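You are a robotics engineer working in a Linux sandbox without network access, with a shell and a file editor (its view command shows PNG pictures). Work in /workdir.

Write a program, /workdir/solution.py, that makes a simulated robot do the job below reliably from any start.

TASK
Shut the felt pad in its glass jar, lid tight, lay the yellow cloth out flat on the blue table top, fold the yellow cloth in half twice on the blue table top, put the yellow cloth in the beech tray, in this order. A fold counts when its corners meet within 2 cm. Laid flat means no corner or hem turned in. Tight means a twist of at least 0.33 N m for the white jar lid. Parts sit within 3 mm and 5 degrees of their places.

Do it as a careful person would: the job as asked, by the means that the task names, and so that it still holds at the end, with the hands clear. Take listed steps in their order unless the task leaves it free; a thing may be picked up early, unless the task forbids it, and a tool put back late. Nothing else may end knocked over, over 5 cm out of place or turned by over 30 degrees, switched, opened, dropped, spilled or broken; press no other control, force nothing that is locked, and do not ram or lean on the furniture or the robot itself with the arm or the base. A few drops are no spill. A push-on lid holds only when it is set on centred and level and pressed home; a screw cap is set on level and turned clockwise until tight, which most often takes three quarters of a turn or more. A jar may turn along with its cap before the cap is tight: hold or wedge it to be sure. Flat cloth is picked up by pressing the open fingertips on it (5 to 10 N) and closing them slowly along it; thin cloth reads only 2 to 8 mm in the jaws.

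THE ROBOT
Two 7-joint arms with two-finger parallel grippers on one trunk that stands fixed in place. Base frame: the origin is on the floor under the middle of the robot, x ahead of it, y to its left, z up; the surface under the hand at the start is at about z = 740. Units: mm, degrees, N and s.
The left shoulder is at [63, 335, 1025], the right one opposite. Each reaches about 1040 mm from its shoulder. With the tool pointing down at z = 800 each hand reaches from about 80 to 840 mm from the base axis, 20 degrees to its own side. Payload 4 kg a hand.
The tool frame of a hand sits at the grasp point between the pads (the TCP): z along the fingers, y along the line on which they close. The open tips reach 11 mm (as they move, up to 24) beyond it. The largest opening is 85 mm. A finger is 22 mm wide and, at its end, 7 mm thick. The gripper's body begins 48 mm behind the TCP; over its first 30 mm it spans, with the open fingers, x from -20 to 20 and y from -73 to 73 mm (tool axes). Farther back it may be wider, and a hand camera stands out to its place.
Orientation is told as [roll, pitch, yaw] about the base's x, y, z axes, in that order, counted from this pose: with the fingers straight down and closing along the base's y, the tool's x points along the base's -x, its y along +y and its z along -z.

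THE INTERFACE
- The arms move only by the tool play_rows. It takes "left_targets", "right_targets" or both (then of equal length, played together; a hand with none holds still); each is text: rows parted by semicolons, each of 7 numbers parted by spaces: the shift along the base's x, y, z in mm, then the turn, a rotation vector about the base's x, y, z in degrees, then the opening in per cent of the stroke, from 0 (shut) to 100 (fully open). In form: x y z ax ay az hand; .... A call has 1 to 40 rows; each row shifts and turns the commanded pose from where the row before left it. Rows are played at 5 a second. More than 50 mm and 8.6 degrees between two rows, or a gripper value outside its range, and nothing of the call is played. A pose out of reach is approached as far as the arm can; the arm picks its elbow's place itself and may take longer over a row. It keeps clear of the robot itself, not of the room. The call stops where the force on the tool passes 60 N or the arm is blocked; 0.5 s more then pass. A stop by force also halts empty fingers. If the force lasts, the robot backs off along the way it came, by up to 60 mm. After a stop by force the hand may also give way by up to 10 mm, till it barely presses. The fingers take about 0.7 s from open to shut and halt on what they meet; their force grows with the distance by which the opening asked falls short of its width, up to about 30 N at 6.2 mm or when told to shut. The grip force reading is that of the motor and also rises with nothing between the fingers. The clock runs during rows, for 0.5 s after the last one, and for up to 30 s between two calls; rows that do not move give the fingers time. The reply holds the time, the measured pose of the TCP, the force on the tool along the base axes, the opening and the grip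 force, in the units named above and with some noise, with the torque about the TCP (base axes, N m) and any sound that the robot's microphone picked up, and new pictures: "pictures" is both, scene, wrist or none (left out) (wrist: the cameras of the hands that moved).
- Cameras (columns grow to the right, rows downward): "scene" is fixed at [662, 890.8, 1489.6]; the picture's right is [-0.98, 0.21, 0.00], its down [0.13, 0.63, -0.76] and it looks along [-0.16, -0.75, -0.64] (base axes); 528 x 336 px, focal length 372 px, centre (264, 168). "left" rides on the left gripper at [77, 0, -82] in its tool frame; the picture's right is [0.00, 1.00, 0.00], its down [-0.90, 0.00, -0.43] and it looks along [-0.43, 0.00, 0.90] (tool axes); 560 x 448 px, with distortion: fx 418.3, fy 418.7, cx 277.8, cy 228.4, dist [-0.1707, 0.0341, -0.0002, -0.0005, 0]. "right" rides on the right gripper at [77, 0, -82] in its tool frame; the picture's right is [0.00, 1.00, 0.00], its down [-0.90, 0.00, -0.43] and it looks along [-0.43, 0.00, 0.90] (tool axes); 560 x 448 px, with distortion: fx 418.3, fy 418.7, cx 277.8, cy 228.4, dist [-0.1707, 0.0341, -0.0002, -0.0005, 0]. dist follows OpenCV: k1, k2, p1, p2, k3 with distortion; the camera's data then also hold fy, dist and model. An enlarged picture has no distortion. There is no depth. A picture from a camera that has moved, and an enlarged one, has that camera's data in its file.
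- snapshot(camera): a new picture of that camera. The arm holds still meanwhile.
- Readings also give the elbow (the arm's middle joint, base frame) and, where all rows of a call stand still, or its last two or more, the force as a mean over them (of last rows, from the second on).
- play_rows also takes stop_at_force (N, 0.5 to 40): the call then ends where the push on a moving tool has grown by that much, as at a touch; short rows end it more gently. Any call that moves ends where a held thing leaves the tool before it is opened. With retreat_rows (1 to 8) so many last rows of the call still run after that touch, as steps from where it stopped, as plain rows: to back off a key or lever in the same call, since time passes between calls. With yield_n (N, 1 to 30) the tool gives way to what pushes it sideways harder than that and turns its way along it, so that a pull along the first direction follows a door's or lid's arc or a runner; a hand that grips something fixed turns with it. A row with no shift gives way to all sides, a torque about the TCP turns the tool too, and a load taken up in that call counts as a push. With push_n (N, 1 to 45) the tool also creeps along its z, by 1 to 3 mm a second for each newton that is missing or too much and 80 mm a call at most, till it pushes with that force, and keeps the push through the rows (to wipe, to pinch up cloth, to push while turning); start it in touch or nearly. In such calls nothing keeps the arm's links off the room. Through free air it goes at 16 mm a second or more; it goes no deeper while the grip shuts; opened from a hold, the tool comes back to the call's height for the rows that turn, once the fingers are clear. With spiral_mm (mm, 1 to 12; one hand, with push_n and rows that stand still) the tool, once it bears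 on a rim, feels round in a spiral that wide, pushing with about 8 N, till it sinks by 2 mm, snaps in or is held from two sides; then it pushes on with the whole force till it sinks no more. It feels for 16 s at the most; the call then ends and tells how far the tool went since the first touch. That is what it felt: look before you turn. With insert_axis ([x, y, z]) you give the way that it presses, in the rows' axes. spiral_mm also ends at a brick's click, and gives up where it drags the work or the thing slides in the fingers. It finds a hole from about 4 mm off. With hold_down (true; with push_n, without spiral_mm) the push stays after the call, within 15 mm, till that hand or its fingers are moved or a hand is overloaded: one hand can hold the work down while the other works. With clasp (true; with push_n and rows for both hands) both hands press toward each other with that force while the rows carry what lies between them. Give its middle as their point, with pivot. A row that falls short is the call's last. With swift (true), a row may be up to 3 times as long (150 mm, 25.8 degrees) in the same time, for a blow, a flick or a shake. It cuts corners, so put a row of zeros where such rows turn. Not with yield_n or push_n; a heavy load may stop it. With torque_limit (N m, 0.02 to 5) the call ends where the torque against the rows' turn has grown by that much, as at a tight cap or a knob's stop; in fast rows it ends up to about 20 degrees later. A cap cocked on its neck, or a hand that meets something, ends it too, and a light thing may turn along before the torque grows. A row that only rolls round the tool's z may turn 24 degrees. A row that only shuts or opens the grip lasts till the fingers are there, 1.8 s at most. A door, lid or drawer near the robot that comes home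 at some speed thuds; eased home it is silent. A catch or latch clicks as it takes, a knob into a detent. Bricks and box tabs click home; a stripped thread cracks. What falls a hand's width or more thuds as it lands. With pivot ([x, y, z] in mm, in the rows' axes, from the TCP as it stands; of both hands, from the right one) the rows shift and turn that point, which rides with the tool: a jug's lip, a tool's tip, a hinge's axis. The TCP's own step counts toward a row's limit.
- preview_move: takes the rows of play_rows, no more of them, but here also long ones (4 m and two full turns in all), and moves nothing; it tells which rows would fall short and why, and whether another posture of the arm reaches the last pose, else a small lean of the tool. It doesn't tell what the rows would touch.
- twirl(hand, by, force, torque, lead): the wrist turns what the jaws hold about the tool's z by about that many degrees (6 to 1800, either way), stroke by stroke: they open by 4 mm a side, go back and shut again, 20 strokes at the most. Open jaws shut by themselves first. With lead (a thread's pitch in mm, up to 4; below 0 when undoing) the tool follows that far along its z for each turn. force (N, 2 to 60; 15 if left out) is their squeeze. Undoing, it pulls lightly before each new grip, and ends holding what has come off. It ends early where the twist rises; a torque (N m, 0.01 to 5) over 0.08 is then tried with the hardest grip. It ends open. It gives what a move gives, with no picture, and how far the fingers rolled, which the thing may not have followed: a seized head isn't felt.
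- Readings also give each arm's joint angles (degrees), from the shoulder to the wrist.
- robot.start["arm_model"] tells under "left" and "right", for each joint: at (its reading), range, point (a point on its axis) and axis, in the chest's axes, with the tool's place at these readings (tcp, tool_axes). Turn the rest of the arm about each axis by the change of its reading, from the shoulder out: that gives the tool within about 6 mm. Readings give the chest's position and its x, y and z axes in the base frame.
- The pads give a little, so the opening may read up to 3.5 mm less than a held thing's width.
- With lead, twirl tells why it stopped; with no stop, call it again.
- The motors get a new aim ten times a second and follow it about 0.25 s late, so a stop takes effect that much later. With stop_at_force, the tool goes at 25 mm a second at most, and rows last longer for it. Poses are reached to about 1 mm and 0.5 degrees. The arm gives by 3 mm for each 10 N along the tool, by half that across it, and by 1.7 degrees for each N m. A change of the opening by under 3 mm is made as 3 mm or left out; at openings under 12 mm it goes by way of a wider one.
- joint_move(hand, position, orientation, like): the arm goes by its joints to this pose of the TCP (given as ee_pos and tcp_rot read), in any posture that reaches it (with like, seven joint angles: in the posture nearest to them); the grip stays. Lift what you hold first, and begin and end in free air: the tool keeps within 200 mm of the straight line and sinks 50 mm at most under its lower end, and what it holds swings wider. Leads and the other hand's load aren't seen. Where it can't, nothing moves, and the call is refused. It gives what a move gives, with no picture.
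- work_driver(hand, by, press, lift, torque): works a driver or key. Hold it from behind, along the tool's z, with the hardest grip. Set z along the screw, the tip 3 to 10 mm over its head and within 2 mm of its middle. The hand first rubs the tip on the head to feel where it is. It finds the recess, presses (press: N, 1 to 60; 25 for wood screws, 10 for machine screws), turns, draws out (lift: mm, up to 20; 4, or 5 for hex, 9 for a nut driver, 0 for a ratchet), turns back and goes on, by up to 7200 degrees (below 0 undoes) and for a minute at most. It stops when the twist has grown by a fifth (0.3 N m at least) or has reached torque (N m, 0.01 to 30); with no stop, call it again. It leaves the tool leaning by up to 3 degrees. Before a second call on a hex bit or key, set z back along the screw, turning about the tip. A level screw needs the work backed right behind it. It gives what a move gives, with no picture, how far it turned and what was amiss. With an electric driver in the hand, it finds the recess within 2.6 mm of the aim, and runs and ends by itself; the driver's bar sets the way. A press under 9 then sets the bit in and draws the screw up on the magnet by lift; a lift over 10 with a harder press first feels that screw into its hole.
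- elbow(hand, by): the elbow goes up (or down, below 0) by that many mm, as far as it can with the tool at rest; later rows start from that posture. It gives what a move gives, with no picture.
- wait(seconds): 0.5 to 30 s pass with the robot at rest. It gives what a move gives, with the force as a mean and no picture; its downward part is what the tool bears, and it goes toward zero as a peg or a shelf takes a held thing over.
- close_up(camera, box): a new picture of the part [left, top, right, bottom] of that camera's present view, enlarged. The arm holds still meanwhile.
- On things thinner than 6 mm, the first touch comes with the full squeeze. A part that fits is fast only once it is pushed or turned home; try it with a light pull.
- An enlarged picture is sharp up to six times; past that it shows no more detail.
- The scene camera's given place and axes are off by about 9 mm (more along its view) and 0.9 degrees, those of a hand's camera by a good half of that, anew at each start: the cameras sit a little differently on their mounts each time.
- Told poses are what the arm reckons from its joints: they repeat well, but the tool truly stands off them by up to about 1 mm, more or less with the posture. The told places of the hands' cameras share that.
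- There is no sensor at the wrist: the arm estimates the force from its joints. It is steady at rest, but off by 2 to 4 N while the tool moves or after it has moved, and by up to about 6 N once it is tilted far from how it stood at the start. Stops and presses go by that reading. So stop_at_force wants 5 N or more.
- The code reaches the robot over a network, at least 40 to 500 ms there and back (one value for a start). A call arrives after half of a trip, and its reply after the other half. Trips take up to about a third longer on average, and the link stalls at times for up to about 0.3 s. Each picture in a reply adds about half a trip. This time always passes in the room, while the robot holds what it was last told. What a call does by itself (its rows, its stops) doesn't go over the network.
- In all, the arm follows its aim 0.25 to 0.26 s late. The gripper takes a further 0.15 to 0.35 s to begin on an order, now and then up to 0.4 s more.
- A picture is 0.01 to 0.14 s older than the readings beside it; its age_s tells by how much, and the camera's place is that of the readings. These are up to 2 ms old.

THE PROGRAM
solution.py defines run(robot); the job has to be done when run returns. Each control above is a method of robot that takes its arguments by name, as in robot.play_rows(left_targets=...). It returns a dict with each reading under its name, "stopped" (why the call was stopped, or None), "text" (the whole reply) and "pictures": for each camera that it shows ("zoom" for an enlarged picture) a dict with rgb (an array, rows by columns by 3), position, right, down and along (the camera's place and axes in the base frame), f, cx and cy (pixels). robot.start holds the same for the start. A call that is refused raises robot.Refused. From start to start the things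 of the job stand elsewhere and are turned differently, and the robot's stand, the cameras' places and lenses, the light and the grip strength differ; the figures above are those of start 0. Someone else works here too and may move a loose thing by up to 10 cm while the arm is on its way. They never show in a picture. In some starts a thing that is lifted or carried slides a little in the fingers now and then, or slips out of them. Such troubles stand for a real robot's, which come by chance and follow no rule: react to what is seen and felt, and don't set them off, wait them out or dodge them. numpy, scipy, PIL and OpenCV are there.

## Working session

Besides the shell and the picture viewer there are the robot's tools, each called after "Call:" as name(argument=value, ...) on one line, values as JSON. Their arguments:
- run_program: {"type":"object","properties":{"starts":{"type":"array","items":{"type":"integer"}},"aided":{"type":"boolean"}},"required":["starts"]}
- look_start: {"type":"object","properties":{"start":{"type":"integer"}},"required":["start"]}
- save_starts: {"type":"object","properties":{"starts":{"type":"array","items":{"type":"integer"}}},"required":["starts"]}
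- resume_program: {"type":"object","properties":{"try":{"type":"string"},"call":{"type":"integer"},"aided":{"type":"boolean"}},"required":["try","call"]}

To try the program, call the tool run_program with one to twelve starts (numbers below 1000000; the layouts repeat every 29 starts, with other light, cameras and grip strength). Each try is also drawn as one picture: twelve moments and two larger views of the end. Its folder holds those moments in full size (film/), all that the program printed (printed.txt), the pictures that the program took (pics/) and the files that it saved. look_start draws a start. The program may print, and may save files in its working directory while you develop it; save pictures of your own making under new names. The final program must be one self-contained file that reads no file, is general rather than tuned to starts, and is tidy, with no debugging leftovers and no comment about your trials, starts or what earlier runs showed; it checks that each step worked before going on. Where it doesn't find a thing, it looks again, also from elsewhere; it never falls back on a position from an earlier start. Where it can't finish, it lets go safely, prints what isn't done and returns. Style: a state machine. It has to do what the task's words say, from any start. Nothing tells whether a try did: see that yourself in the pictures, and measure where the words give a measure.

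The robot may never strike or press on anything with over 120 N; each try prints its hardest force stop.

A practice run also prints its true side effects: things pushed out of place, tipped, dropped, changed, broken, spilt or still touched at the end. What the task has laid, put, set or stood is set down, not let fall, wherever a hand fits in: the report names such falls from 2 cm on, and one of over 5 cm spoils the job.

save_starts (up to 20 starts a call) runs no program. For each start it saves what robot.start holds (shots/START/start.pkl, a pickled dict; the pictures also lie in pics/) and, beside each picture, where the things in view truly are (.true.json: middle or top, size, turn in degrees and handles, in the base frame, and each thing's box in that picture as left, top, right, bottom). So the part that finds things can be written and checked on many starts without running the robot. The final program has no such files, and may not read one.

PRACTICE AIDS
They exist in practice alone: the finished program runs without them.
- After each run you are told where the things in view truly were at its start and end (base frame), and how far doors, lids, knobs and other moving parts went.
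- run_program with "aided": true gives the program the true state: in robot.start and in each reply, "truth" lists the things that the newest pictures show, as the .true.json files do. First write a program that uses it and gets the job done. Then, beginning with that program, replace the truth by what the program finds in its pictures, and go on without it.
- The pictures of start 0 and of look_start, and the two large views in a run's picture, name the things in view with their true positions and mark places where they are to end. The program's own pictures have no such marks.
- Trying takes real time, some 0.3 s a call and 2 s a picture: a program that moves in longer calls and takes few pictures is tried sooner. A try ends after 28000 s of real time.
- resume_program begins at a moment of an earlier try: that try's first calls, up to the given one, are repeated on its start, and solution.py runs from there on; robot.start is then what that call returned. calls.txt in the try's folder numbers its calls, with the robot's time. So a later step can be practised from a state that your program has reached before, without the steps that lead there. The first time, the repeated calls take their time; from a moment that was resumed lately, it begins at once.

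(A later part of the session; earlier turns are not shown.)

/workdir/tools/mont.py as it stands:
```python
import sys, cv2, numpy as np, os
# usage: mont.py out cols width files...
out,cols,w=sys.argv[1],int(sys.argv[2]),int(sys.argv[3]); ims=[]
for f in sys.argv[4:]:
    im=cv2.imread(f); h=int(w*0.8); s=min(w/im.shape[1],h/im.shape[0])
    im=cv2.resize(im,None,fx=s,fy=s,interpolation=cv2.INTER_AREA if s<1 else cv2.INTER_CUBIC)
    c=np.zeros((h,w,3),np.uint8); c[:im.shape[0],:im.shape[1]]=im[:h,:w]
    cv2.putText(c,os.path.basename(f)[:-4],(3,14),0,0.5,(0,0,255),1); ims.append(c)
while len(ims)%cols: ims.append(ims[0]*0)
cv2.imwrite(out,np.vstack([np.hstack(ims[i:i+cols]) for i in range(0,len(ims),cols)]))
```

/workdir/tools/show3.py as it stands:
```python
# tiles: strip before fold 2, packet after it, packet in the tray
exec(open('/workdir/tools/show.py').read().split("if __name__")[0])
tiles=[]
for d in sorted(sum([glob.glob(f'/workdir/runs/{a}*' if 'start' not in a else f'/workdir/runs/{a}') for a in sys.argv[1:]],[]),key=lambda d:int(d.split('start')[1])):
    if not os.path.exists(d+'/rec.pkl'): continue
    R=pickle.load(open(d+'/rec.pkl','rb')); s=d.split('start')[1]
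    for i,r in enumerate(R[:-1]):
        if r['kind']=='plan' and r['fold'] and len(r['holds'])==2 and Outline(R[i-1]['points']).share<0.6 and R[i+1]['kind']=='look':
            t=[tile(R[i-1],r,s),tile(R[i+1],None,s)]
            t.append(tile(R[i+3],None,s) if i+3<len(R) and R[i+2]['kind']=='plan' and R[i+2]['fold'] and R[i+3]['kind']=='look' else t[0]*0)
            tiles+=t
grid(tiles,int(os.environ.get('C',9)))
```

Call:
run_program(starts=[58,59,60,61,62,63,64,66,67,68,69,70], aided=true)

```text
start 58: the program ran to its end; ended at 940 s after 429 calls; force stops 0; side effects: none; picture: runs/043_start58/film.png
truly, at the start (base frame, mm): glass jar middle [453.0, 191.0, 770.0], turned -68.0 degrees; felt pad middle [549.0, 279.0, 752.0], turned -8.0 degrees; white jar lid middle [563.0, 423.0, 747.0], turned -176.0 degrees; yellow cloth middle [593.0, 35.0, 763.0], its own corners [[574.0, 23.0, 741.0], [547.0, -94.0, 741.0], [671.0, 83.0, 741.0], [580.0, 193.0, 741.0]], 27% lying open; cloth tray top [573.0, -310.0, 746.0], turned -62.0 degrees; beech tray middle [573.0, -310.0, 757.0], turned -62.0 degrees; short maple divider middle [315.0, 692.0, 769.0], turned -90.0 degrees
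truly, at the end (base frame, mm): glass jar middle [402.0, 479.0, 770.0], turned -124.0 degrees; yellow cloth middle [576.0, 106.0, 741.0], its own corners [[753.0, -76.0, 743.0], [402.0, -73.0, 741.0], [396.0, 228.0, 742.0], [721.0, 249.0, 762.0]], 90% lying open; blue table top top [600.0, 10.0, 740.0], turned 90.0 degrees; cloth tray top [573.0, -310.0, 746.0], turned -62.0 degrees; beech tray middle [573.0, -310.0, 757.0], turned -62.0 degrees

start 59: the program ran to its end; ended at 939 s after 413 calls; force stops 0; side effects: none; picture: runs/043_start59/film.png
truly, at the start (base frame, mm): glass jar middle [484.0, 370.0, 770.0], turned 10.0 degrees; felt pad middle [564.0, 238.0, 752.0], turned -35.0 degrees; white jar lid middle [613.0, 140.0, 747.0], turned 20.0 degrees; yellow cloth middle [601.0, -11.0, 762.0], its own corners [[583.0, 0.0, 741.0], [535.0, -122.0, 741.0], [710.0, -72.0, 741.0], [640.0, 126.0, 741.0]], 26% lying open; blue table top top [650.0, -90.0, 740.0], turned 90.0 degrees; cloth tray top [565.0, -375.0, 746.0], turned -89.0 degrees; beech tray middle [565.0, -375.0, 757.0], turned -89.0 degrees
truly, at the end (base frame, mm): glass jar middle [488.0, 370.0, 770.0], turned -101.0 degrees; white jar lid middle [488.0, 370.0, 796.0], turned 37.0 degrees; yellow cloth middle [550.0, -376.0, 749.0], its own corners [[455.0, -305.0, 752.0], [454.0, -301.0, 747.0], [457.0, -297.0, 750.0], [457.0, -297.0, 752.0]], 26% lying open; blue table top top [650.0, -90.0, 740.0], turned 90.0 degrees; cloth tray top [566.0, -375.0, 746.0], turned -89.0 degrees
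The job is done.

start 60: the program ran to its end; ended at 144 s after 71 calls; force stops 0; side effects: none; picture: runs/043_start60/film.png
truly, at the start (base frame, mm): glass jar middle [612.0, 187.0, 770.0], turned -160.0 degrees; felt pad middle [550.0, 278.0, 752.0], turned -2.0 degrees; white jar lid middle [770.0, 248.0, 747.0], turned 6.0 degrees; yellow cloth middle [717.0, 25.0, 761.0], its own corners [[686.0, 22.0, 741.0], [735.0, -98.0, 766.0], [781.0, -11.0, 741.0], [741.0, 164.0, 741.0]], 25% lying open; blue table top top [700.0, -90.0, 740.0], turned 90.0 degrees; cloth tray top [753.0, -402.0, 746.0], turned -69.0 degrees
truly, at the end (base frame, mm): glass jar middle [612.0, 187.0, 770.0], turned -160.0 degrees; felt pad middle [550.0, 278.0, 752.0], turned -2.0 degrees; white jar lid middle [770.0, 248.0, 747.0], turned 6.0 degrees; yellow cloth middle [717.0, 25.0, 761.0], its own corners [[686.0, 22.0, 741.0], [735.0, -98.0, 766.0], [781.0, -11.0, 741.0], [741.0, 164.0, 741.0]], 25% lying open; blue table top top [700.0, -90.0, 740.0], turned 90.0 degrees; cloth tray top [753.0, -402.0, 746.0], turned -69.0 degrees
calibrate: the views of the jar from the right hand do not agree
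calibrate: the views of the jar from the right hand do not agree
calibrate: the views of the jar from the right hand do not agree
Not done: the pad is not in the jar; the lid is not tight; the cloth has not lain flat; the cloth is not folded twice; the cloth is not in the tray

start 61: the program ran to its end; ended at 897 s after 408 calls; force stops 0; side effects: none; picture: runs/043_start61/film.png
truly, at the start (base frame, mm): glass jar middle [612.0, 37.0, 770.0], turned 30.0 degrees; felt pad middle [754.0, 148.0, 752.0], turned -19.0 degrees; white jar lid middle [623.0, 242.0, 747.0], turned 144.0 degrees; yellow cloth middle [683.0, -120.0, 764.0], its own corners [[663.0, -126.0, 741.0], [650.0, -242.0, 741.0], [787.0, -109.0, 741.0], [732.0, 23.0, 749.0]], 22% lying open; blue table top top [700.0, -140.0, 740.0], turned 90.0 degrees; cloth tray top [734.0, -454.0, 746.0], turned -98.0 degrees; short maple divider middle [415.0, 542.0, 769.0], turned -90.0 degrees; beech tray middle [734.0, -454.0, 757.0], turned -98.0 degrees
truly, at the end (base frame, mm): glass jar middle [503.0, 329.0, 770.0], turned -45.0 degrees; white jar lid middle [503.0, 329.0, 796.0], turned 140.0 degrees; yellow cloth middle [724.0, -446.0, 750.0], its own corners [[799.0, -349.0, 748.0], [799.0, -356.0, 747.0], [805.0, -349.0, 752.0], [803.0, -349.0, 750.0]], 26% lying open; blue table top top [700.0, -140.0, 740.0], turned 90.0 degrees; cloth tray top [734.0, -454.0, 746.0], turned -98.0 degrees; short maple divider middle [415.0, 542.0, 769.0], turned -90.0 degrees; short maple divider middle [415.0, 572.0, 769.0], turned -90.0 degrees; short maple divider middle [415.0, 602.0, 769.0], turned -90.0 degrees; short maple divider middle [415.0, 632.0, 769.0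], turned -90.0 degrees; short maple divider middle [415.0, 662.0, 769.0], turned -90.0 degrees; slotted holder middle [415.0, 632.0, 750.0], turned -90.0 degrees; short maple divider middle [415.0, 692.0, 769.0], turned -90.0 degrees; short maple divider middle [415.0, 722.0, 769.0], turned -90.0 degrees; red wedge middle [569.0, 635.0, 752.0], turned -90.0 degrees; red wedge middle [569.0, 750.0, 752.0], turned -90.0 degrees
The job is done.

start 62: the program ran to its end; ended at 920 s after 408 calls; force stops 0; side effects: none; picture: runs/043_start62/film.png
truly, at the start (base frame, mm): glass jar middle [828.0, -214.0, 770.0], turned 134.0 degrees; felt pad middle [524.0, -245.0, 752.0], turned -52.0 degrees; white jar lid middle [583.0, -158.0, 747.0], turned 114.0 degrees; yellow cloth middle [534.0, -504.0, 762.0], its own corners [[517.0, -490.0, 741.0], [434.0, -565.0, 741.0], [632.0, -595.0, 741.0], [637.0, -448.0, 741.0]], 25% lying open; cloth tray top [343.0, -748.0, 746.0], turned -141.0 degrees
truly, at the end (base frame, mm): glass jar middle [693.0, -17.0, 770.0], turned 53.0 degrees; white jar lid middle [693.0, -17.0, 796.0], turned 114.0 degrees; yellow cloth middle [543.0, -404.0, 741.0], its own corners [[533.0, -661.0, 741.0], [316.0, -406.0, 741.0], [553.0, -149.0, 741.0], [774.0, -402.0, 753.0]], 100% lying open; blue table top top [502.0, -488.0, 740.0], turned 45.0 degrees; beech tray middle [343.0, -748.0, 757.0], turned -141.0 degrees

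start 63: the program ran to its end; ended at 910 s after 356 calls; force stops 0; side effects: none; picture: runs/043_start63/film.png
truly, at the start (base frame, mm): glass jar middle [706.0, 251.0, 770.0], turned 171.0 degrees; felt pad middle [463.0, 374.0, 752.0], turned -146.0 degrees; white jar lid middle [563.0, 424.0, 747.0], turned -58.0 degrees; yellow cloth middle [631.0, 142.0, 766.0], its own corners [[628.0, 128.0, 741.0], [583.0, 27.0, 741.0], [718.0, 101.0, 741.0], [662.0, 266.0, 741.0]], 19% lying open; blue table top top [600.0, 10.0, 740.0], turned 90.0 degrees; cloth tray top [596.0, -304.0, 746.0], turned -117.0 degrees; beech tray middle [596.0, -304.0, 757.0], turned -117.0 degrees
truly, at the end (base frame, mm): glass jar middle [765.0, 466.0, 770.0], turned 122.0 degrees; white jar lid middle [765.0, 466.0, 796.0], turned 25.0 degrees; yellow cloth middle [645.0, 72.0, 742.0], its own corners [[496.0, -133.0, 741.0], [444.0, 220.0, 743.0], [732.0, 260.0, 741.0], [770.0, -83.0, 745.0]], 85% lying open; blue table top top [600.0, 10.0, 740.0], turned 90.0 degrees; cloth tray top [596.0, -304.0, 746.0], turned -117.0 degrees; beech tray middle [596.0, -304.0, 757.0], turned -117.0 degrees

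start 64: the program ran to its end; ended at 935 s after 382 calls; force stops 0; side effects: none; picture: runs/043_start64/film.png
truly, at the start (base frame, mm): glass jar middle [513.0, 202.0, 770.0], turned -173.0 degrees; felt pad middle [548.0, 94.0, 752.0], turned -114.0 degrees; white jar lid middle [616.0, 199.0, 747.0], turned -53.0 degrees; yellow cloth middle [709.0, -32.0, 762.0], its own corners [[690.0, -24.0, 741.0], [634.0, -136.0, 741.0], [815.0, -52.0, 742.0], [799.0, 54.0, 741.0]], 26% lying open; blue table top top [650.0, -140.0, 740.0], turned 90.0 degrees; cloth tray top [630.0, -443.0, 746.0], turned -77.0 degrees
truly, at the end (base frame, mm): glass jar middle [442.0, 338.0, 770.0], turned 83.0 degrees; white jar lid middle [442.0, 338.0, 796.0], turned -70.0 degrees; yellow cloth middle [624.0, -5.0, 742.0], its own corners [[808.0, 162.0, 741.0], [780.0, -153.0, 741.0], [433.0, -181.0, 741.0], [443.0, 176.0, 748.0]], 98% lying open; blue table top top [650.0, -140.0, 740.0], turned 90.0 degrees; cloth tray top [630.0, -443.0, 746.0], turned -77.0 degrees; beech tray middle [630.0, -443.0, 757.0], turned -77.0 degrees; short maple divider middle [365.0, 542.0, 769.0], turned -90.0 degrees; short maple divider middle [365.0, 572.0, 769.0], turned -90.0 degrees; short maple divider middle [365.0, 602.0, 769.0], turned -90.0 degrees

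start 66: the program ran to its end; ended at 985 s after 368 calls; force stops 0; side effects: none; picture: runs/043_start66/film.png
truly, at the start (base frame, mm): glass jar middle [503.0, 168.0, 770.0], turned 101.0 degrees; felt pad middle [654.0, 223.0, 752.0], turned 84.0 degrees; white jar lid middle [718.0, 323.0, 747.0], turned -39.0 degrees; yellow cloth middle [637.0, -18.0, 764.0], its own corners [[617.0, -7.0, 741.0], [516.0, -67.0, 741.0], [696.0, -61.0, 747.0], [750.0, 44.0, 741.0]], 23% lying open; blue table top top [650.0, -40.0, 740.0], turned 90.0 degrees; cloth tray top [702.0, -265.0, 746.0], turned -65.0 degrees; beech tray middle [702.0, -265.0, 757.0], turned -65.0 degrees
truly, at the end (base frame, mm): glass jar middle [463.0, 417.0, 770.0], turned 24.0 degrees; white jar lid middle [463.0, 417.0, 796.0], turned -45.0 degrees; yellow cloth middle [712.0, -267.0, 752.0], its own corners [[598.0, -216.0, 747.0], [603.0, -218.0, 747.0], [642.0, -267.0, 762.0], [606.0, -230.0, 772.0]], 26% lying open; blue table top top [650.0, -40.0, 740.0], turned 90.0 degrees; cloth tray top [702.0, -266.0, 746.0], turned -65.0 degrees; short maple divider middle [365.0, 642.0, 769.0], turned -90.0 degrees; short maple divider middle [365.0, 672.0, 769.0], turned -90.0 degrees; short maple divider middle [365.0, 702.0, 769.0], turned -90.0 degrees; short maple divider middle [365.0, 732.0, 769.0], turned -90.0 degrees; slotted holder middle [365.0, 732.0, 750.0], turned -90.0 degrees; short maple divider middle [365.0, 762.0, 769.0], turned -90.0 degrees; short maple divider middle [365.0, 792.0, 769.0], turned -90.0 degrees
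The job is done.

start 67: the program ran to its end; ended at 266 s after 104 calls; force stops 0; side effects: none; picture: runs/043_start67/film.png
truly, at the start (base frame, mm): glass jar middle [516.0, 445.0, 770.0], turned 24.0 degrees; felt pad middle [665.0, 145.0, 752.0], turned 83.0 degrees; white jar lid middle [362.0, 306.0, 747.0], turned 32.0 degrees; yellow cloth middle [572.0, 25.0, 762.0], its own corners [[542.0, 28.0, 741.0], [528.0, -99.0, 741.0], [668.0, 9.0, 741.0], [634.0, 173.0, 741.0]], 27% lying open; cloth tray top [582.0, -290.0, 746.0], turned -109.0 degrees; beech tray middle [582.0, -290.0, 757.0], turned -109.0 degrees
truly, at the end (base frame, mm): yellow cloth middle [572.0, 25.0, 762.0], its own corners [[542.0, 28.0, 741.0], [528.0, -99.0, 741.0], [668.0, 9.0, 741.0], [634.0, 173.0, 741.0]], 27% lying open; cloth tray top [582.0, -290.0, 746.0], turned -109.0 degrees; beech tray middle [582.0, -290.0, 757.0], turned -109.0 degrees
pad: the pad does not show where it was
pad: the pad does not show where it was
pad: the pad does not show where it was
pad: the pad does not show where it was
pad: the pad does not show where it was
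pad: the pad does not show where it was
pad: the pad does not show where it was
pad: the pad does not show where it was
Not done: the pad is not in the jar; the lid is not tight; the cloth has not lain flat; the cloth is not folded twice; the cloth is not in the tray

start 68: the program ran to its end; ended at 954 s after 333 calls; force stops 0; side effects: none; picture: runs/043_start68/film.png
truly, at the start (base frame, mm): glass jar middle [376.0, 822.0, 770.0], turned 17.0 degrees; felt pad middle [342.0, 448.0, 752.0], turned -150.0 degrees; white jar lid middle [282.0, 733.0, 747.0], turned -102.0 degrees; yellow cloth middle [511.0, 524.0, 763.0], its own corners [[494.0, 505.0, 741.0], [559.0, 387.0, 741.0], [627.0, 573.0, 741.0], [461.0, 667.0, 741.0]], 26% lying open; blue table top top [559.0, 502.0, 740.0], turned 135.0 degrees; cloth tray top [730.0, 332.0, 746.0], turned -76.0 degrees
truly, at the end (base frame, mm): glass jar middle [98.0, 691.0, 770.0], turned -68.0 degrees; white jar lid middle [98.0, 691.0, 796.0], turned -89.0 degrees; yellow cloth middle [392.0, 566.0, 750.0], its own corners [[374.0, 729.0, 778.0], [499.0, 524.0, 741.0], [430.0, 370.0, 754.0], [325.0, 493.0, 761.0]], 51% lying open; blue table top top [559.0, 502.0, 740.0], turned 135.0 degrees; cloth tray top [730.0, 332.0, 746.0], turned -76.0 degrees; short maple divider middle [-125.0, 783.0, 769.0], turned -45.0 degrees
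stand_jar: stopped in row 7 (left hand): the held thing left the tool; the commanded pose is now the measured one

start 69: the program ran to its end; ended at 953 s after 390 calls; force stops 0; side effects: none; picture: runs/043_start69/film.png
truly, at the start (base frame, mm): glass jar middle [520.0, -343.0, 770.0], turned -46.0 degrees; felt pad middle [613.0, -231.0, 752.0], turned 45.0 degrees; white jar lid middle [638.0, -448.0, 747.0], turned 46.0 degrees; yellow cloth middle [412.0, -560.0, 766.0], its own corners [[394.0, -544.0, 741.0], [275.0, -571.0, 741.0], [464.0, -671.0, 741.0], [557.0, -535.0, 741.0]], 21% lying open; blue table top top [431.0, -559.0, 740.0], turned 45.0 degrees; cloth tray top [186.0, -709.0, 746.0], turned -120.0 degrees; short maple divider middle [712.0, 125.0, 769.0], turned -135.0 degrees; beech tray middle [186.0, -709.0, 757.0], turned -120.0 degrees; short maple divider middle [733.0, 146.0, 769.0], turned -135.0 degrees; short maple divider middle [755.0, 167.0, 769.0], turned -135.0 degrees; short maple divider middle [776.0, 189.0, 769.0], turned -135.0 degrees
truly, at the end (base frame, mm): glass jar middle [623.0, -92.0, 770.0], turned -121.0 degrees; white jar lid middle [623.0, -92.0, 796.0], turned 71.0 degrees; yellow cloth middle [468.0, -456.0, 741.0], its own corners [[448.0, -712.0, 741.0], [238.0, -454.0, 741.0], [490.0, -203.0, 741.0], [700.0, -453.0, 758.0]], 98% lying open; blue table top top [431.0, -559.0, 740.0], turned 45.0 degrees; cloth tray top [186.0, -709.0, 746.0], turned -120.0 degrees; beech tray middle [186.0, -709.0, 757.0], turned -120.0 degrees

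start 70: the program ran to its end; ended at 898 s after 390 calls; force stops 0; side effects: none; picture: runs/043_start70/film.png
truly, at the start (base frame, mm): glass jar middle [572.0, 220.0, 770.0], turned -133.0 degrees; felt pad middle [761.0, 183.0, 752.0], turned 13.0 degrees; white jar lid middle [748.0, 341.0, 747.0], turned -163.0 degrees; yellow cloth middle [641.0, -7.0, 765.0], its own corners [[626.0, 0.0, 741.0], [569.0, -110.0, 741.0], [728.0, -45.0, 741.0], [718.0, 100.0, 741.0]], 20% lying open; blue table top top [700.0, -40.0, 740.0], turned 90.0 degrees; cloth tray top [691.0, -350.0, 746.0], turned -69.0 degrees; beech tray middle [691.0, -350.0, 757.0], turned -69.0 degrees; short maple divider middle [415.0, 642.0, 769.0], turned -90.0 degrees
truly, at the end (base frame, mm): glass jar middle [503.0, 437.0, 770.0], turned 149.0 degrees; white jar lid middle [503.0, 437.0, 796.0], turned -151.0 degrees; yellow cloth middle [686.0, -339.0, 750.0], its own corners [[578.0, -279.0, 748.0], [581.0, -280.0, 751.0], [576.0, -289.0, 747.0], [581.0, -279.0, 747.0]], 26% lying open; blue table top top [700.0, -40.0, 740.0], turned 90.0 degrees; cloth tray top [691.0, -350.0, 746.0], turned -69.0 degrees; short maple divider middle [415.0, 642.0, 769.0], turned -90.0 degrees; short maple divider middle [415.0, 672.0, 769.0], turned -90.0 degrees; short maple divider middle [415.0, 702.0, 769.0], turned -90.0 degrees; short maple divider middle [415.0, 732.0, 769.0], turned -90.0 degrees; slotted holder middle [415.0, 732.0, 750.0], turned -90.0 degrees; short maple divider middle [415.0, 762.0, 769.0], turned -90.0 degrees; short maple divider middle [415.0, 792.0, 769.0], turned -90.0 degrees; red wedge middle [569.0, 735.0, 752.0], turned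 -90.0 degrees; short maple divider middle [415.0, 822.0, 769.0], turned -90.0 degrees
The job is done.
```

```bash
cd /workdir; python tools/sum.py 043; W=180 python tools/show3.py 043
```

```text
043 58 <search 16> <pad 62> <lid 87> <tighte 141> <park 206> <flatte 225> 0.26 [134S t57 w90] >224 0.60 [288 t97 w90] 0.73 [283 t4 w-90] 0.92 [331S t1 w90] LOST >374 0.41 [302S t64 w90] >375 0.49 [254 t57 w-90] 0.66 [0 t-4 w0] 0.36 [315S t-17 w-90] >369 0.54 [274S t63 w90] >294 0.71 [306S t102 w90] >352 0.77 [342S t-2 w-90] >345 0.97 [335S t-1 w90] >351 0.95 [354S t1 w-90] >360 0.93 [299 t0 w90] 0.86 [308S t1 w-90] >312
043 59 <search 16> <pad 67> <lid 94> <tighte 144> <park 214> <flatte 214> 0.25 [114S t-3 w90] >230 0.91 [330S t-7 w-90] >339 1.00 [311S t-1 w90] >318 1.00 [335S t-0 w-90] >340 1.01F [FOLD 332 t-0 w90] <second 472> 0.51(est 8 true 2,6) [FOLD 165 t-1 w0] <stow 528> 0.26(est 8 true max 17) [STOW right 2 1] <check 570> 0.26(est 12 true max 9) ==None== <flatte 573> 0.27xxxxxxxxxxxxxxxx [135S t-6 w90] >137 0.32 [183S t24 w-90] >276 0.98 [322S t-2 w90] >368 0.98 [331S t-2 w-90] >335 1.01F [FOLD 333 t0 w90] <second 836> 0.51(est 4 true 2,9) [FOLD 164 t-1 w0] <stow 892> 0.26(est 5 true max 14) [STOW right 2 1] <check 933> 0.26(est 9 true max 8) ==None== !The job is done.!
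043 60 <search 16> !calibrate: the views of the jar from the right hand do not a! <search 64> !calibrate: the views of the jar from the right hand do not a! <search 96> !calibrate: the views of the jar from the right hand do not a! <search 128> !Not done: the pad is not in the jar; the lid is not tight; t!
043 61 <search 16> <pad 60> <lid 99> <tighte 147> <park 214> <flatte 234> 0.21 [95S t39 w90] LOST >366 0.34 [292S t-86 w90] >303 0.69 [332S t-3 w-90] >335 1.01F [FOLD 332 t1 w90] <second 429> 0.51(est 6 true 4,6) [FOLD 165 t-90 w90] <stow 482> 0.25(est 6 true max 87) [STOW right -95 3] <check 523> 0.25(est 10 true max 86) ==None== <flatte 527> 0.26 [0 t-97 w0] 0.31 [294S t-1 w90] >312 0.46 [279 t-36 w-90] 0.82 [312S t-92 w90] >320 0.88 [343S t4 w-90] >356 1.00F [FOLD 352 t1 w90] <second 797> 0.50(est 7 true 4,12) [FOLD 155 t-91 w90] <stow 851> 0.25(est 4 true max 93) [STOW right -95 2] <check 892> 0.26(est 8 true max 10) ==None== !The job is done.!
043 62 <search 16> <pad 78> <lid 102> <tighte 152> <park 218> <flatte 239> 0.24 [131S t-16 w0] >233 0.49 [254S t23 w0] >297 0.56 [357S t7 w0] >373 0.48 [234 t46 w-180] 0.66xxxx [268 t91 w0] 0.87 [298 t-5 w-180] 0.96 [316S t-0 w0] >317 1.00x [327S t4 w-180] >330 0.86xxxx [308S t-5 w0] >314 0.95 [313S t-0 w-180] >322 1.01 [328S t0 w0] >330 1.01x [316S t1 w-180] >321 0.96 [332S t-0 w0] >336
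043 63 <search 17> <pad 94> <lid 121> <tighte 192> <park 260> <flatte 282> 0.19 [116S t21 w90] >176 0.47 [201S t93 w90] LOST >367 0.45 [354S t81 w90] >373 0.53 [321S t28 w-90] >330 0.92 [335S t-6 w90] >336 0.96 [328S t0 w-90] >334 0.95 [335S t1 w90] >337 0.91 [330S t-0 w-90] >336 0.94 [330S t0 w90] >335 0.91 [332S t1 w-90] >337 0.95 [330S t-1 w90] >333
043 64 <search 16> <pad 68> <lid 97> <tighte 150> <park 221> <flatte 241> 0.25 [168S t-133 w90] >300 0.52 [293S t-54 w-90] >345 0.75 [355S t5 w-90] >372 0.99 [327S t3 w90] >335 1.01F [FOLD 355 t-0 w90] <second 517> 0.51(est 2 true 5,14) [FOLD 154 t0 w0] <stow 578> 0.26(est 12 true max 31) [STOW right 13 0] <check 622> 0.26(est 23 true max 18) ==None== <flatte 626> 0.27 [142S t-5 w-90] >133 0.27 [143S t-33 w90] >319 0.54 [0 t38 w-180] 0.33 [298S t-4 w-90] >351 0.44 [318S t-19 w90] >332 0.64 [306S t-66 w-90] >331
043 66 <search 16> <pad 73> <lid 103> <tighte 178> <park 266> <flatte 288> 0.21 [148S t-111 w90] >223 0.35 [272S t-2 w90] >322 0.47 [315S t-21 w-90] >328 0.72 [322S t-74 w90] >339 0.90 [322S t-1 w-90] >333 0.95 [304S t1 w90] >305 0.72 [330S t1 w-90] >336 0.91 [298S t-1 w90] >301 1.00 [319S t1 w-90] >322 1.01F [FOLD 331 t0 w90] <second 871> 0.52(est 8 true 12,19) [FOLD 166 t90 w90] <stow 932> 0.24(est 18 true max 83) [STOW left -64 2] <check 976> 0.26(est 14 true max 69) ==None== !The job is done.!
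043 67 <search 16> <pad 68> !pad: the pad does not show where it was! <search 79> <pad 92> !pad: the pad does not show where it was! <search 105> <pad 118> !pad: the pad does not show where it was! <search 131> <pad 144> !pad: the pad does not show where it was! <search 157> <pad 171> !pad: the pad does not show where it was! <search 184> <pad 197> !pad: the pad does not show where it was! <search 210> <pad 223> !pad: the pad does not show where it was! <search 237> <pad 250> !pad: the pad does not show where it was! !Not done: the pad is not in the jar; the lid is not tight; t!
043 68 <search 16> LOST !stand_jar: stopped in row 7 (left hand): the held thing left! <search 80> <pad 138> <lid 168> <tighte 237> <park 312> <flatte 334> 0.26 [152S t-30 w0] >272 0.80 [297 t2 w0] 0.77 [332S t0 w-180] >341 0.88 [335S t-0 w0] >357 0.89 [321S t1 w-180] >331 0.90 [353S t-3 w0] >355 0.92 [316S t0 w-180] LOST >375 0.27 [0 t-40 w0] 0.35 [275 t-82 w-180] 0.43 [143 t-96 w-180]
043 69 <search 16> <pad 67> <lid 97> <tighte 162> <park 229> <flatte 250> 0.21 [183S t-60 w-180] >301 0.42xxxxxxxxxxxxxxxx [308S t-21 w0] >329 0.51 [366S t43 w-180] >374 0.56 [322S t-35 w0] >333 0.85 [345S t2 w-180] >349 0.95 [349S t1 w0] >351 0.87 [355S t2 w-180] >356 0.94 [347S t0 w0] >356 0.87 [350S t2 w-180] >356 0.94 [307S t90 w0] >319 0.93 [303S t-4 w-180] >310 0.98 [308S t-0 w0] >308
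043 70 <search 16> <pad 65> <lid 95> <tighte 145> <park 210> <flatte 230> 0.20 [170S t42 w90] >269 0.50 [274 t29 w-90] 0.72 [330S t83 w90] >331 0.92 [330S t2 w-90] >337 1.01 [287S t-0 w90] >301 0.94 [333S t1 w-90] >339 1.01 [348S t90 w90] >343 0.96 [344S t-5 w-90] >353 0.99 [303S t1 w90] >312 0.98 [349S t-0 w-90] >359 1.00F [FOLD 349 t2 w90] <second 787> 0.51(est 8 true 9,12) [FOLD 155 t0 w0] <stow 850> 0.26(est 6 true max 17) [STOW right 20 -2] <check 892> 0.26(est 10 true max 11) ==None== !The job is done.!
```

View /workdir/out/m.png

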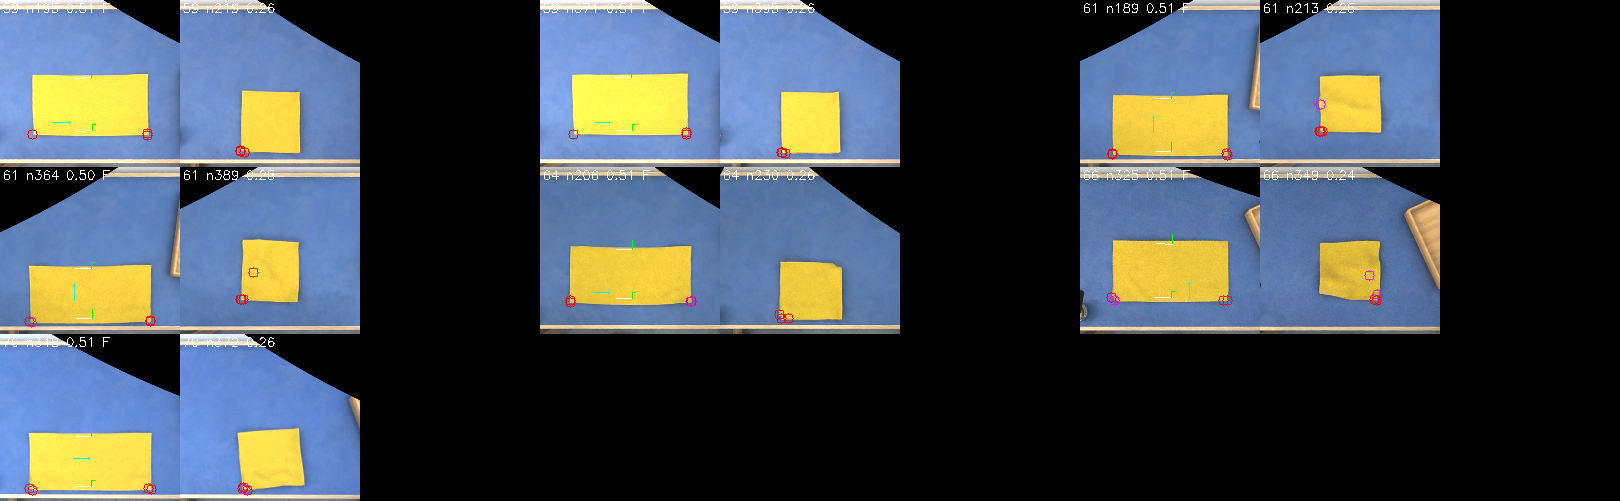

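```bash
cd /workdir && grep -v "^\[" runs/043_start60/log.txt | cut -c1-250 | head -50; grep -v "^\[" runs/043_start67/log.txt | cut -c1-250 | head -40
```

```text
STATE begin n=0 t=0 real=0
STATE search n=3 t=16.4 real=20
  SEARCH True top [692.9 -86.6] -90.1 [493.4 232.6] tray (array([ 750.2, -398.5]), 21) None None {'jar': array([-6.9, -2.7]), 'pad': array([-7.9, -3. ]), 'lid': array([ -3.7, -10.5])}
STATE calibrate n=9 t=25.5 real=35
  CAL left [-1.1 -3.9  1.9] [ 0.24 -0.26 -0.17] err [-0.1  0.1]
STATE stand_jar n=19 t=44.2 real=57
STATE calibrate n=19 t=44.2 real=57
PRINT calibrate: the views of the jar from the right hand do not agree
STATE search n=30 t=63.6 real=78
  SEARCH True top [700.9 -85.5] -89.8 [495.  231.4] tray (array([ 749.8, -398.6]), 21) None None {'jar': array([-0.4, -0.3]), 'pad': array([-0.8, -0.7]), 'lid': array([ -4.1, -10.7])}
STATE stand_jar n=36 t=74.2 real=92
STATE calibrate n=36 t=74.2 real=92
PRINT calibrate: the views of the jar from the right hand do not agree
STATE search n=47 t=96.0 real=114
  SEARCH True top [700.9 -85.7] -89.8 [495.1 231.4] tray (array([ 749.9, -398.9]), 21) None None {'jar': array([-0.1, -0.3]), 'pad': array([-0.9, -0.5]), 'lid': array([ -3.5, -10.6])}
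STATE stand_jar n=53 t=106.6 real=132
STATE calibrate n=53 t=106.6 real=132
PRINT calibrate: the views of the jar from the right hand do not agree
STATE search n=64 t=128.5 real=157
  SEARCH True top [701. -86.] -89.9 [495.  231.5] tray (array([ 750.3, -399. ]), 21) None None {'jar': array([ 0. , -0.7]), 'pad': array([-0.6, -0.8]), 'lid': array([ -3.4, -11.2])}
STATE stand_jar n=70 t=139.1 real=174
PRINT Not done: the pad is not in the jar; the lid is not tight; the cloth has not lain flat; the cloth is not folded twice; the cloth is not in the tray
END 143.5 real 178
STATE begin n=0 t=0 real=0
STATE search n=3 t=15.9 real=13
  SEARCH True top [552.7  12.4] -89.9 [499.6 231.6] tray (array([ 580.2, -281.8]), 161) [582.0, -290.0, 757.0] -109.0 {'jar': array([2.2, 1. ]), 'pad': array([ -94.1, -557.4]), 'lid': array([1.7, 1.2])}
STATE calibrate n=9 t=26.6 real=29
  CAL left [-1.3  1.6  1.1] [-0.08  0.18  0.1 ] err [ 0.1 -0.5]
STATE stand_jar n=19 t=47.4 real=50
STATE calibrate n=19 t=47.4 real=50
  CAL right [ 5.1  0.4 -9.5] [-0.19  0.   -0.3 ] err [-0.5  0.4]
STATE pad n=29 t=67.8 real=71
PRINT pad: the pad does not show where it was
STATE search n=33 t=78.8 real=83
  SEARCH True top [550.6  11.8] -89.9 [499.6 232.6] tray (array([ 582. , -287.7]), 161) [582.0, -290.0, 757.0] -109.0 {'jar': array([-0.1,  0.4]), 'pad': array([ -89.6, -558.7]), 'lid': array([-0.3,  1. ])}
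STATE stand_jar n=39 t=92.2 real=104
STATE pad n=39 t=92.2 real=104
PRINT pad: the pad does not show where it was
STATE search n=43 t=105.0 real=115
  SEARCH True top [550.6  11.7] -89.9 [499.5 232.1] tray (array([ 581.6, -287.5]), 161) [582.0, -290.0, 757.0] -109.0 {'jar': array([0.2, 0.1]), 'pad': array([ -91.9, -558.4]), 'lid': array([-0.2,  0.7])}
STATE stand_jar n=49 t=118.3 real=134
STATE pad n=49 t=118.3 real=134
PRINT pad: the pad does not show where it was
STATE search n=53 t=131.1 real=148
  SEARCH True top [550.8  11.8] -89.9 [499.7 232.3] tray (array([ 581.8, -287.9]), 161) [582.0, -290.0, 757.0] -109.0 {'jar': array([ 0.2, -0. ]), 'pad': array([ -93.3, -557.4]), 'lid': array([-0.3,  0.7])}
STATE stand_jar n=59 t=144.4 real=165
STATE pad n=59 t=144.4 real=165
PRINT pad: the pad does not show where it was
STATE search n=63 t=157.4 real=178
  SEARCH True top [550.1  11.7] -89.9 [499.3 232.9] tray (array([ 581.6, -287.6]), 161) [582.0, -290.0, 757.0] -109.0 {'jar': array([-0. ,  0.1]), 'pad': array([ -95.2, -556.9]), 'lid': array([-0.4,  0.6])}
STATE stand_jar n=69 t=170.8 real=196
STATE pad n=69 t=170.8 real=196
PRINT pad: the pad does not show where it was
STATE search n=73 t=183.6 real=207
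  SEARCH True top [550.4  12.7] -89.9 [500.2 232. ] tray (array([ 581.4, -287.6]), 161) [582.0, -290.0, 757.0] -109.0 {'jar': array([0.2, 0.1]), 'pad': array([ -95.2, -556.6]), 'lid': array([-0.1,  0.6])}
STATE stand_jar n=79 t=196.9 real=226
STATE pad n=79 t=196.9 real=226
PRINT pad: the pad does not show where it was
STATE search n=83 t=209.9 real=239
  SEARCH True top [551.   12.3] -89.9 [500.1 232.5] tray (array([ 581.8, -287.6]), 161) [582.0, -290.0, 757.0] -109.0 {'jar': array([ 0.2, -0.1]), 'pad': array([ -93.9, -557. ]), 'lid': array([-0.3,  0.6])}
STATE stand_jar n=89 t=223.4 real=256
STATE pad n=89 t=223.4 real=256
PRINT pad: the pad does not show where it was
```

```bash
cd /workdir && cat src/f_jar.py; ls runs/043_start60/pics | head -40; ls runs/043_start67/pics | head -60
```

```text
# ---------------------------------------------------------------- the jar

ON_RIM = TOP + 76.0  # the TCP's level when the lid that it holds sits level on the jar
ON_LID = TOP + 73.0  # and for gripping the lid once it is screwed down


class JarWork:
    """One hand, the worker, moves the round things; the other holds the jar while its lid is tightened."""

    def __init__(self, cell):
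        self.cell, self.arms = cell, cell.arms
        self.hand = cell.nearer(np.mean(list(cell.places.values()), axis=0))

    def grips(self, disc, xy, tilts, z=None):
        """The best pose for the worker on a round thing at xy, leaning only about the line on which the fingers close."""
        way = azimuth(self.hand, xy)
        offers = [Pose(at(xy, (z or disc.grip) + 11.0 * abs(ray(tilt)[1]) * (disc is LID)), way + spin_by,
                       ray(way + spin_by) * tilt, 3.0 * abs(tilt) + abs(spin_by) / 30.0)
                  for spin_by in range(-135, 136, 15) for tilt in tilts]
        return self.cell.table((disc,), cloth=True).first(self.hand, offers, opening(disc))

    def take(self, disc, tilts=(0.0,)):
        """Grips the thing, after a last look from just above it."""
        cell, side = self.cell, self.hand
        for _ in range(4):
            pose = self.grips(disc, cell.places[disc], tilts)
            if pose is None or not cell.travel({side: pose.raised(95.0)}, pictures="wrist"):
                raise Trouble(f"the {disc.name} can't be gripped where it is")
            if cell.spot(disc, cell.view(side)) > 8.0:
                continue
            pose = replace(pose, p=at(cell.places[disc], pose.p[2]))
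            self.arms.go({side: [Step(pose.raised(TOP + disc.height + 28.0 - pose.p[2]), opening(disc), rows=3), Step(rows=2)]},
                         pictures="wrist")
            if cell.spot(disc, cell.view(side)) < 7.0:
                break
        else:
            raise Trouble(f"the {disc.name} does not keep still")
        if self.arms.play({side: [Step(pose, speed=100.0)]}, stop_at_force=8.0) or self.arms.pose(side).p[2] > pose.p[2] + 2.5:
            raise Trouble(f"the fingers met something on the way to the {disc.name}")
        self.arms.play({side: [Step(gap=disc.squeeze, rows=5, ramp=True), Step(rows=2)]})
        self.check_hold(disc)

    def check_hold(self, disc):
        if not disc.squeeze + 1.0 < self.arms.gap(self.hand) < 2.0 * disc.radius + 4.0 or (
                self.arms.gap(self.hand) < 1.5 * disc.radius):
            raise Trouble(f"the {disc.name} is not in the fingers")

    def heights(self, disc, points):
        """How far the thing has to be lifted at each of the points to clear the others."""
        things = self.cell.table((disc,), cloth=True).things
        near = cdist(points, things[:, :2]) < things[:, 3] + disc.radius + 22.0
        return np.where(near, things[:, 2] - TOP + 14.0, 8.0).max(1, initial=8.0)

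    def carry(self, disc, goal, pictures="none"):
        """Takes the held thing to the goal, no higher than it has to be."""
        side, start = self.hand, self.arms.pose(self.hand)
        parts = np.linspace(0.0, 1.0, 2 + int(norm(goal.p[:2] - start.p[:2]) / 22.0))
        points = start.p[:2] + parts[:, None] * (goal.p[:2] - start.p[:2])
        lifts = ndimage.maximum_filter1d(self.heights(disc, points), 3)
        steps = []
        for part, xy, lift in zip(parts, points, lifts):
            heading = azimuth(side, xy) + spin(side, start) + part * (spin(side, goal) - spin(side, start))
            steps.append(Step(Pose(at(xy, start.p[2] + lift), heading, turned(start.lean, heading - start.heading)), speed=150.0))
        self.arms.go({side: steps + [Step(goal, speed=150.0), Step(rows=2)]}, pictures=pictures)
        self.check_hold(disc)

    def set_down(self, disc, xy):
        """Carries the held thing to xy and stands it on the top."""
        side, held = self.hand, self.arms.pose(self.hand)
        goal = self.grips(disc, xy, (held.lean @ ray(held.heading),))
        if goal is None:
            raise Trouble(f"the {disc.name} can't be set down")
        self.carry(disc, goal.raised(8.0))
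        self.arms.play({side: [Step(goal.raised(-1.5), speed=60.0)]}, stop_at_force=6.0)
        self.cell.places[disc] = xy
        self.release(disc)

    def release(self, disc):
        self.arms.play({self.hand: [Step(gap=opening(disc), rows=5, ramp=True), Step(rows=1),
                                    Step(self.arms.pose(self.hand).raised(95.0), speed=150.0)]})

    def spots(self, disc, wish):
        """Free places on the top for the thing, in the order of the wish, and of the way there being low and short."""
        cell, here = self.cell, self.cell.places[disc]
        things = cell.table((disc,), cloth=True).things
        spots = cell.top.grid(20.0, -disc.radius - 10.0).reshape(-1, 2)
        room = (cdist(spots, things[:, :2]) - things[:, 3]).min(1, initial=500.0) - disc.radius
        spots = spots[(room > 28.0) & np.array([cell.tray.margin(xy) < 0.0 for xy in spots])]
        climbs = [self.heights(disc, np.linspace(here, xy, 12)[2:]).max() for xy in spots]
        return spots[np.argsort([wish(xy) + 0.3 * norm(xy - here) + 4.0 * climb for xy, climb in zip(spots, climbs)])]

    def move(self, disc, fits, wish=lambda xy: 0.0):
        """Moves the thing to the best free place that fits. Tells whether there was one."""
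        pose = self.grips(disc, self.cell.places[disc], TILTS)
        if pose is None:
            return False
        tilt = pose.lean @ ray(pose.heading)
        xy = next((xy for xy in self.spots(disc, wish) if fits(xy) and self.grips(disc, xy, (tilt,))), None)
        if xy is None:
            return False
        self.take(disc, (tilt,))
        self.set_down(disc, xy)
        return True

    def fetch(self, disc):
        """Brings the thing to where it can be gripped from straight above, if it isn't there. Tells whether it is now."""
        def upright(xy):
            return self.grips(disc, xy, (0.0,)) is not None

        return upright(self.cell.places[disc]) or self.move(disc, upright, lambda xy: 8.0 * strain(self.hand, xy))

    def holding(self, xy):
        """Poses for tightening a jar at xy: the worker's on the lid, and the other hand's round the glass; or None."""
        holder, way = OTHER[self.hand], azimuth(OTHER[self.hand], xy)
        if strain(self.hand, xy) > 6.0 or strain(holder, xy) > 66.0 or self.cell.top.local(xy)[1] > self.cell.top.half[1] - 135.0:
            return None
        table = self.cell.table(tuple(self.cell.places), cloth=True)
        for off in (0.0, 12.0, -12.0, 24.0, -24.0, 36.0, -36.0, 48.0, -48.0):
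            heading = way + off
            hold = Pose(at(xy - 6.0 * ray(heading), TOP + 32.0), heading, ray(heading) * 71.0)
            turns = [Pose(at(xy, ON_LID), heading + k) for k in (-24.0, 0.0, 24.0)]
            way_in = [hold, hold.shifted(-35.0 * hold.axes[:, 2]), backed_off(hold), backed_off(hold).raised(110.0)]
            (holds, low), (_, high) = table.possible(holder, way_in, STROKE), table.possible(self.hand, turns, STROKE)
            if len(holds) == len(way_in) and len(high) == len(turns) and arm_gaps(low, high, tips=False).min() > 0.0:
                return turns[1], hold
        return None

    def stand_jar(self, jar):
        """Sees to it that the jar stands where both hands can work on it. Tells whether it does."""
        return bool(self.holding(self.cell.places[jar])) or self.move(jar, self.holding)

    def bring_over_jar(self, disc, z, spin_by):
        """Carries the held thing to just short of the jar, looks where that stands, and returns the pose over it."""
        cell, side = self.cell, self.hand
        way = azimuth(side, cell.places[JAR])
        offers = [Pose(at(cell.places[JAR] - 85.0 * ray(way + turn), disc.grip + 16.0), way + turn, cost=abs(turn - spin_by))
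                  for turn in range(-135, 136, 15)]
        table = cell.table((disc,), cloth=True)
        peek = next(filter(None, (table.first(side, [pose.raised(lift) for pose in offers
                                                     if self.heights(disc, pose.p[None, :2])[0] <= lift + 16.0], 2.0 * disc.radius)
                                  for lift in (0.0, 60.0, 90.0))), None)
        if peek is None:
            raise Trouble("there is no room beside the jar")
        self.carry(disc, peek, pictures="wrist")
        xy, score = find_disc(cell.view(side), JAR, cell.top, cell.places[JAR], 22.0, least=0.4)
        if score < SHOWN[JAR]:
            self.give_up(disc, "the jar is not where it was")
        cell.places[JAR] = xy
        over = replace(peek, p=at(cell.places[JAR], z))
        self.arms.go({side: [Step(peek.raised(max(0.0, disc.grip + 72.0 - peek.p[2])), speed=150.0),
                             Step(over.raised(max(disc.grip + 72.0, peek.p[2]) - z), speed=150.0), Step(rows=2)]}, pictures="wrist")
        return over

    def give_up(self, disc, why):
        """Stands the held thing on the top again, well away from the jar."""
        side, jar = self.hand, self.cell.places[JAR]
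        self.cell.places[disc] = self.arms.pose(side).p[:2]
        spots = self.spots(disc, lambda xy: 8.0 * strain(side, xy) + 2.0 * max(0.0, 165.0 - norm(xy - jar)))
        self.set_down(disc, next(xy for xy in spots if self.grips(disc, xy, (0.0,))))
        raise Trouble(why)

    def pad_is_in(self):
        places = self.cell.places
        return norm(places[PAD] - places[JAR]) < 16.0

    def put_pad_in(self):
        """The fingers are too wide for the jar's mouth, so they let go of the pad at the rim."""
        cell, side = self.cell, self.hand
        self.take(PAD)
        over = self.bring_over_jar(PAD, TOP + 83.0, 0.0)
        if find_disc(cell.view(side), JAR, cell.top, cell.places[JAR], 4.0)[1] < 0.4 * SHOWN[JAR]:
            self.give_up(PAD, "the jar is not under the pad")
        self.arms.play({side: [Step(over, speed=100.0)]}, stop_at_force=6.0)
        self.arms.play({side: [Step(gap=46.0, rows=4, ramp=True), Step(rows=2), Step(self.arms.pose(side).raised(60.0))]})
        cell.places[PAD] = cell.places[JAR]
        view = cell.look(side, at(cell.places[JAR], JAR.level), 240.0)
        cell.spot(JAR, view)
        cell.spot(PAD, view)

    def screw_lid_on(self):
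        """Sets the lid on level and turns it clockwise till the jar turns along."""
        cell, arms, side = self.cell, self.arms, self.hand
        self.take(LID)
        over = self.bring_over_jar(LID, ON_RIM, 90.0)
        touched = arms.play({side: [Step(over.raised(-5.0), speed=60.0)]}, stop_at_force=6.0)
        if arms.pose(side).p[2] > ON_RIM + 2.0:
            arms.play({side: [Step(rows=3)]}, push_n=8.0, spiral_mm=4.0)
        if not touched or arms.pose(side).p[2] > ON_RIM + 2.5:
            arms.go({side: [Step(over.raised(25.0), speed=100.0)]})
            self.give_up(LID, "the lid did not sit level on the jar")
        cell.places = {SHUT_JAR: cell.places[JAR]}
        way, left_to_turn = azimuth(side, over.p), 430.0
        while left_to_turn > 20.0:
            pose = arms.pose(side)
            turn = min(left_to_turn, spin(side, pose) + 140.0)
            stopped = arms.play({side: [Step(replace(pose, heading=pose.heading - turn))]}, push_n=10.0, torque_limit=0.45)
            left_to_turn = 0.0 if stopped else left_to_turn - turn
            if left_to_turn > 20.0:
                again = Pose(at(arms.pose(side).p, ON_LID + 1.0), way + min(140.0, left_to_turn - 130.0))
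                arms.play({side: [Step(gap=74.0, rows=4, ramp=True), Step(rows=1)]})
                arms.go({side: [Step(again), Step(gap=0.0, rows=4, ramp=True), Step(rows=2)]})
        self.release(LID)

    def tighten(self, twist):
        """Turns the lid stroke by stroke, with the jar held, till it resists. Tells whether it does."""
        cell, arms, side, holder = self.cell, self.arms, self.hand, OTHER[self.hand]
        on_lid, hold = self.holding(cell.places[SHUT_JAR])
        before, over = cell.places[SHUT_JAR], on_lid.raised(130.0)
        cell.retire()
        arms.swing(holder, backed_off(hold).raised(110.0))
        try:
            arms.go({holder: [Step(backed_off(hold), STROKE, speed=150.0)]})
            arms.go({side: cell.top.way(side, arms.pose(side), over.shifted(at(-40.0 * ray(over.heading), 0.0))) + [Step(rows=2)]})
            if cell.spot(SHUT_JAR, cell.view(side)) > 12.0:
                raise Trouble("the jar has been moved")
            on_lid, hold = (pose.shifted(at(cell.places[SHUT_JAR] - before, 0.0)) for pose in (on_lid, hold))
            if arms.play({holder: [Step(hold, speed=100.0)]}, stop_at_force=9.0):
                raise Trouble("the holding hand met something")
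            arms.play({holder: [Step(gap=0.0, rows=6, ramp=True), Step(rows=2)]})
            if not 52.0 < arms.gap(holder) < 62.0:
                raise Trouble("the jar is not in the holding hand")
            return self.strokes(on_lid, twist)
        finally:
            arms.play({side: [Step(gap=STROKE, rows=4, ramp=True), Step(cell.top.clear(side, arms.pose(side)), speed=150.0)]})
            cell.retire([side])
            arms.play({holder: [Step(gap=STROKE, rows=5, ramp=True), Step(rows=1), Step(backed_off(hold), speed=100.0),
                                Step(backed_off(hold).raised(110.0))]})
            arms.swing(holder, cell.top.rest(holder))

    def strokes(self, on_lid, twist):
        """The lid is tight when two strokes in a row meet this twist at once."""
        arms, side = self.arms, self.hand
        first, last = (replace(on_lid, heading=on_lid.heading + turn) for turn in (22.0, -22.0))
        arms.go({side: [Step(first.raised(130.0), 74.0), Step(first.raised(25.0))]})
        if arms.play({side: [Step(first, speed=100.0)]}, stop_at_force=8.0):
            raise Trouble("the fingers met something on the way to the lid")
        firm = 0
        for _ in range(14):
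            arms.play({side: [Step(gap=0.0, rows=4, ramp=True), Step(rows=3)]})
            self.check_hold(LID)
            stopped = arms.play({side: [Step(last, rows=14)]}, torque_limit=twist) or ""
            firm = firm + 1 if "torque" in stopped and abs(wrap(arms.pose(side).heading - first.heading)) < 14.0 else 0
            if firm == 2:
                return True
            arms.go({side: [Step(gap=74.0, rows=4, ramp=True), Step(rows=1), Step(first)]})
        return False

    def park(self):
        """Stands the shut jar at the left end of the top, out of the cloth's way."""
        top = self.cell.top

        def at_end(xy):
            return top.local(xy)[0] < 55.0 - top.half[0]

        if at_end(self.cell.places[SHUT_JAR]):
            return True
        for tilt in TILTS[::2]:
            xy = next((xy for xy in self.spots(SHUT_JAR, lambda xy: -0.5 * abs(top.local(xy)[1]))
                       if at_end(xy) and self.grips(SHUT_JAR, xy, (tilt,))), None)
            if xy is not None and self.grips(SHUT_JAR, self.cell.places[SHUT_JAR], (tilt,)):
                self.take(SHUT_JAR, (tilt,))
                self.set_down(SHUT_JAR, xy)
                return True
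        return False


TILTS = (0.0, 5.0, 10.0, 15.0, 20.0, 25.0, 30.0, 35.0, 40.0)


def opening(disc):
    return min(2.0 * disc.radius + 20.0, STROKE)


def backed_off(pose):
    return pose.shifted(-70.0 * pose.axes[:, 2])
000_left.json
000_left.png
000_right.json
000_right.png
000_scene.json
000_scene.png
005_scene.json
005_scene.png
007_right.json
007_right.png
009_right.json
009_right.png
012_left.json
012_left.png
012_right.json
012_right.png
015_left.json
015_left.png
017_left.json
017_left.png
020_left.json
020_left.png
022_left.json
022_left.png
025_left.json
025_left.png
027_left.json
027_left.png
027_right.json
027_right.png
030_right.json
030_right.png
032_right.json
032_right.png
035_right.json
035_right.png
037_right.json
037_right.png
041_right.json
041_right.png
000_left.json
000_left.png
000_right.json
000_right.png
000_scene.json
000_scene.png
005_scene.json
005_scene.png
007_right.json
007_right.png
009_left.json
009_left.png
009_right.json
009_right.png
012_left.json
012_left.png
015_left.json
015_left.png
017_left.json
017_left.png
020_left.json
020_left.png
022_left.json
022_left.png
025_left.json
025_left.png
027_left.json
027_left.png
027_right.json
027_right.png
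030_right.json
030_right.png
032_right.json
032_right.png
035_right.json
035_right.png
037_right.json
037_right.png
040_left.json
040_left.png
040_right.json
040_right.png
045_left.json
045_left.png
045_right.json
045_right.png
048_left.json
048_left.png
048_right.json
048_right.png
050_left.json
050_left.png
053_left.json
053_left.png
058_left.json
058_left.png
058_right.json
058_right.png
061_left.json
061_left.png
```

```bash
cd /workdir && P=runs/043_start60/pics; Q=runs/043_start67/pics; python tools/mont.py out/m.png 4 450 $P/012_left.png $P/027_right.png $P/030_right.png $P/032_right.png $P/035_right.png $P/037_right.png $Q/007_right.png $Q/012_left.png $Q/009_right.png $Q/009_left.png $Q/040_right.png $Q/040_left.png
```

```text
(no output)
```

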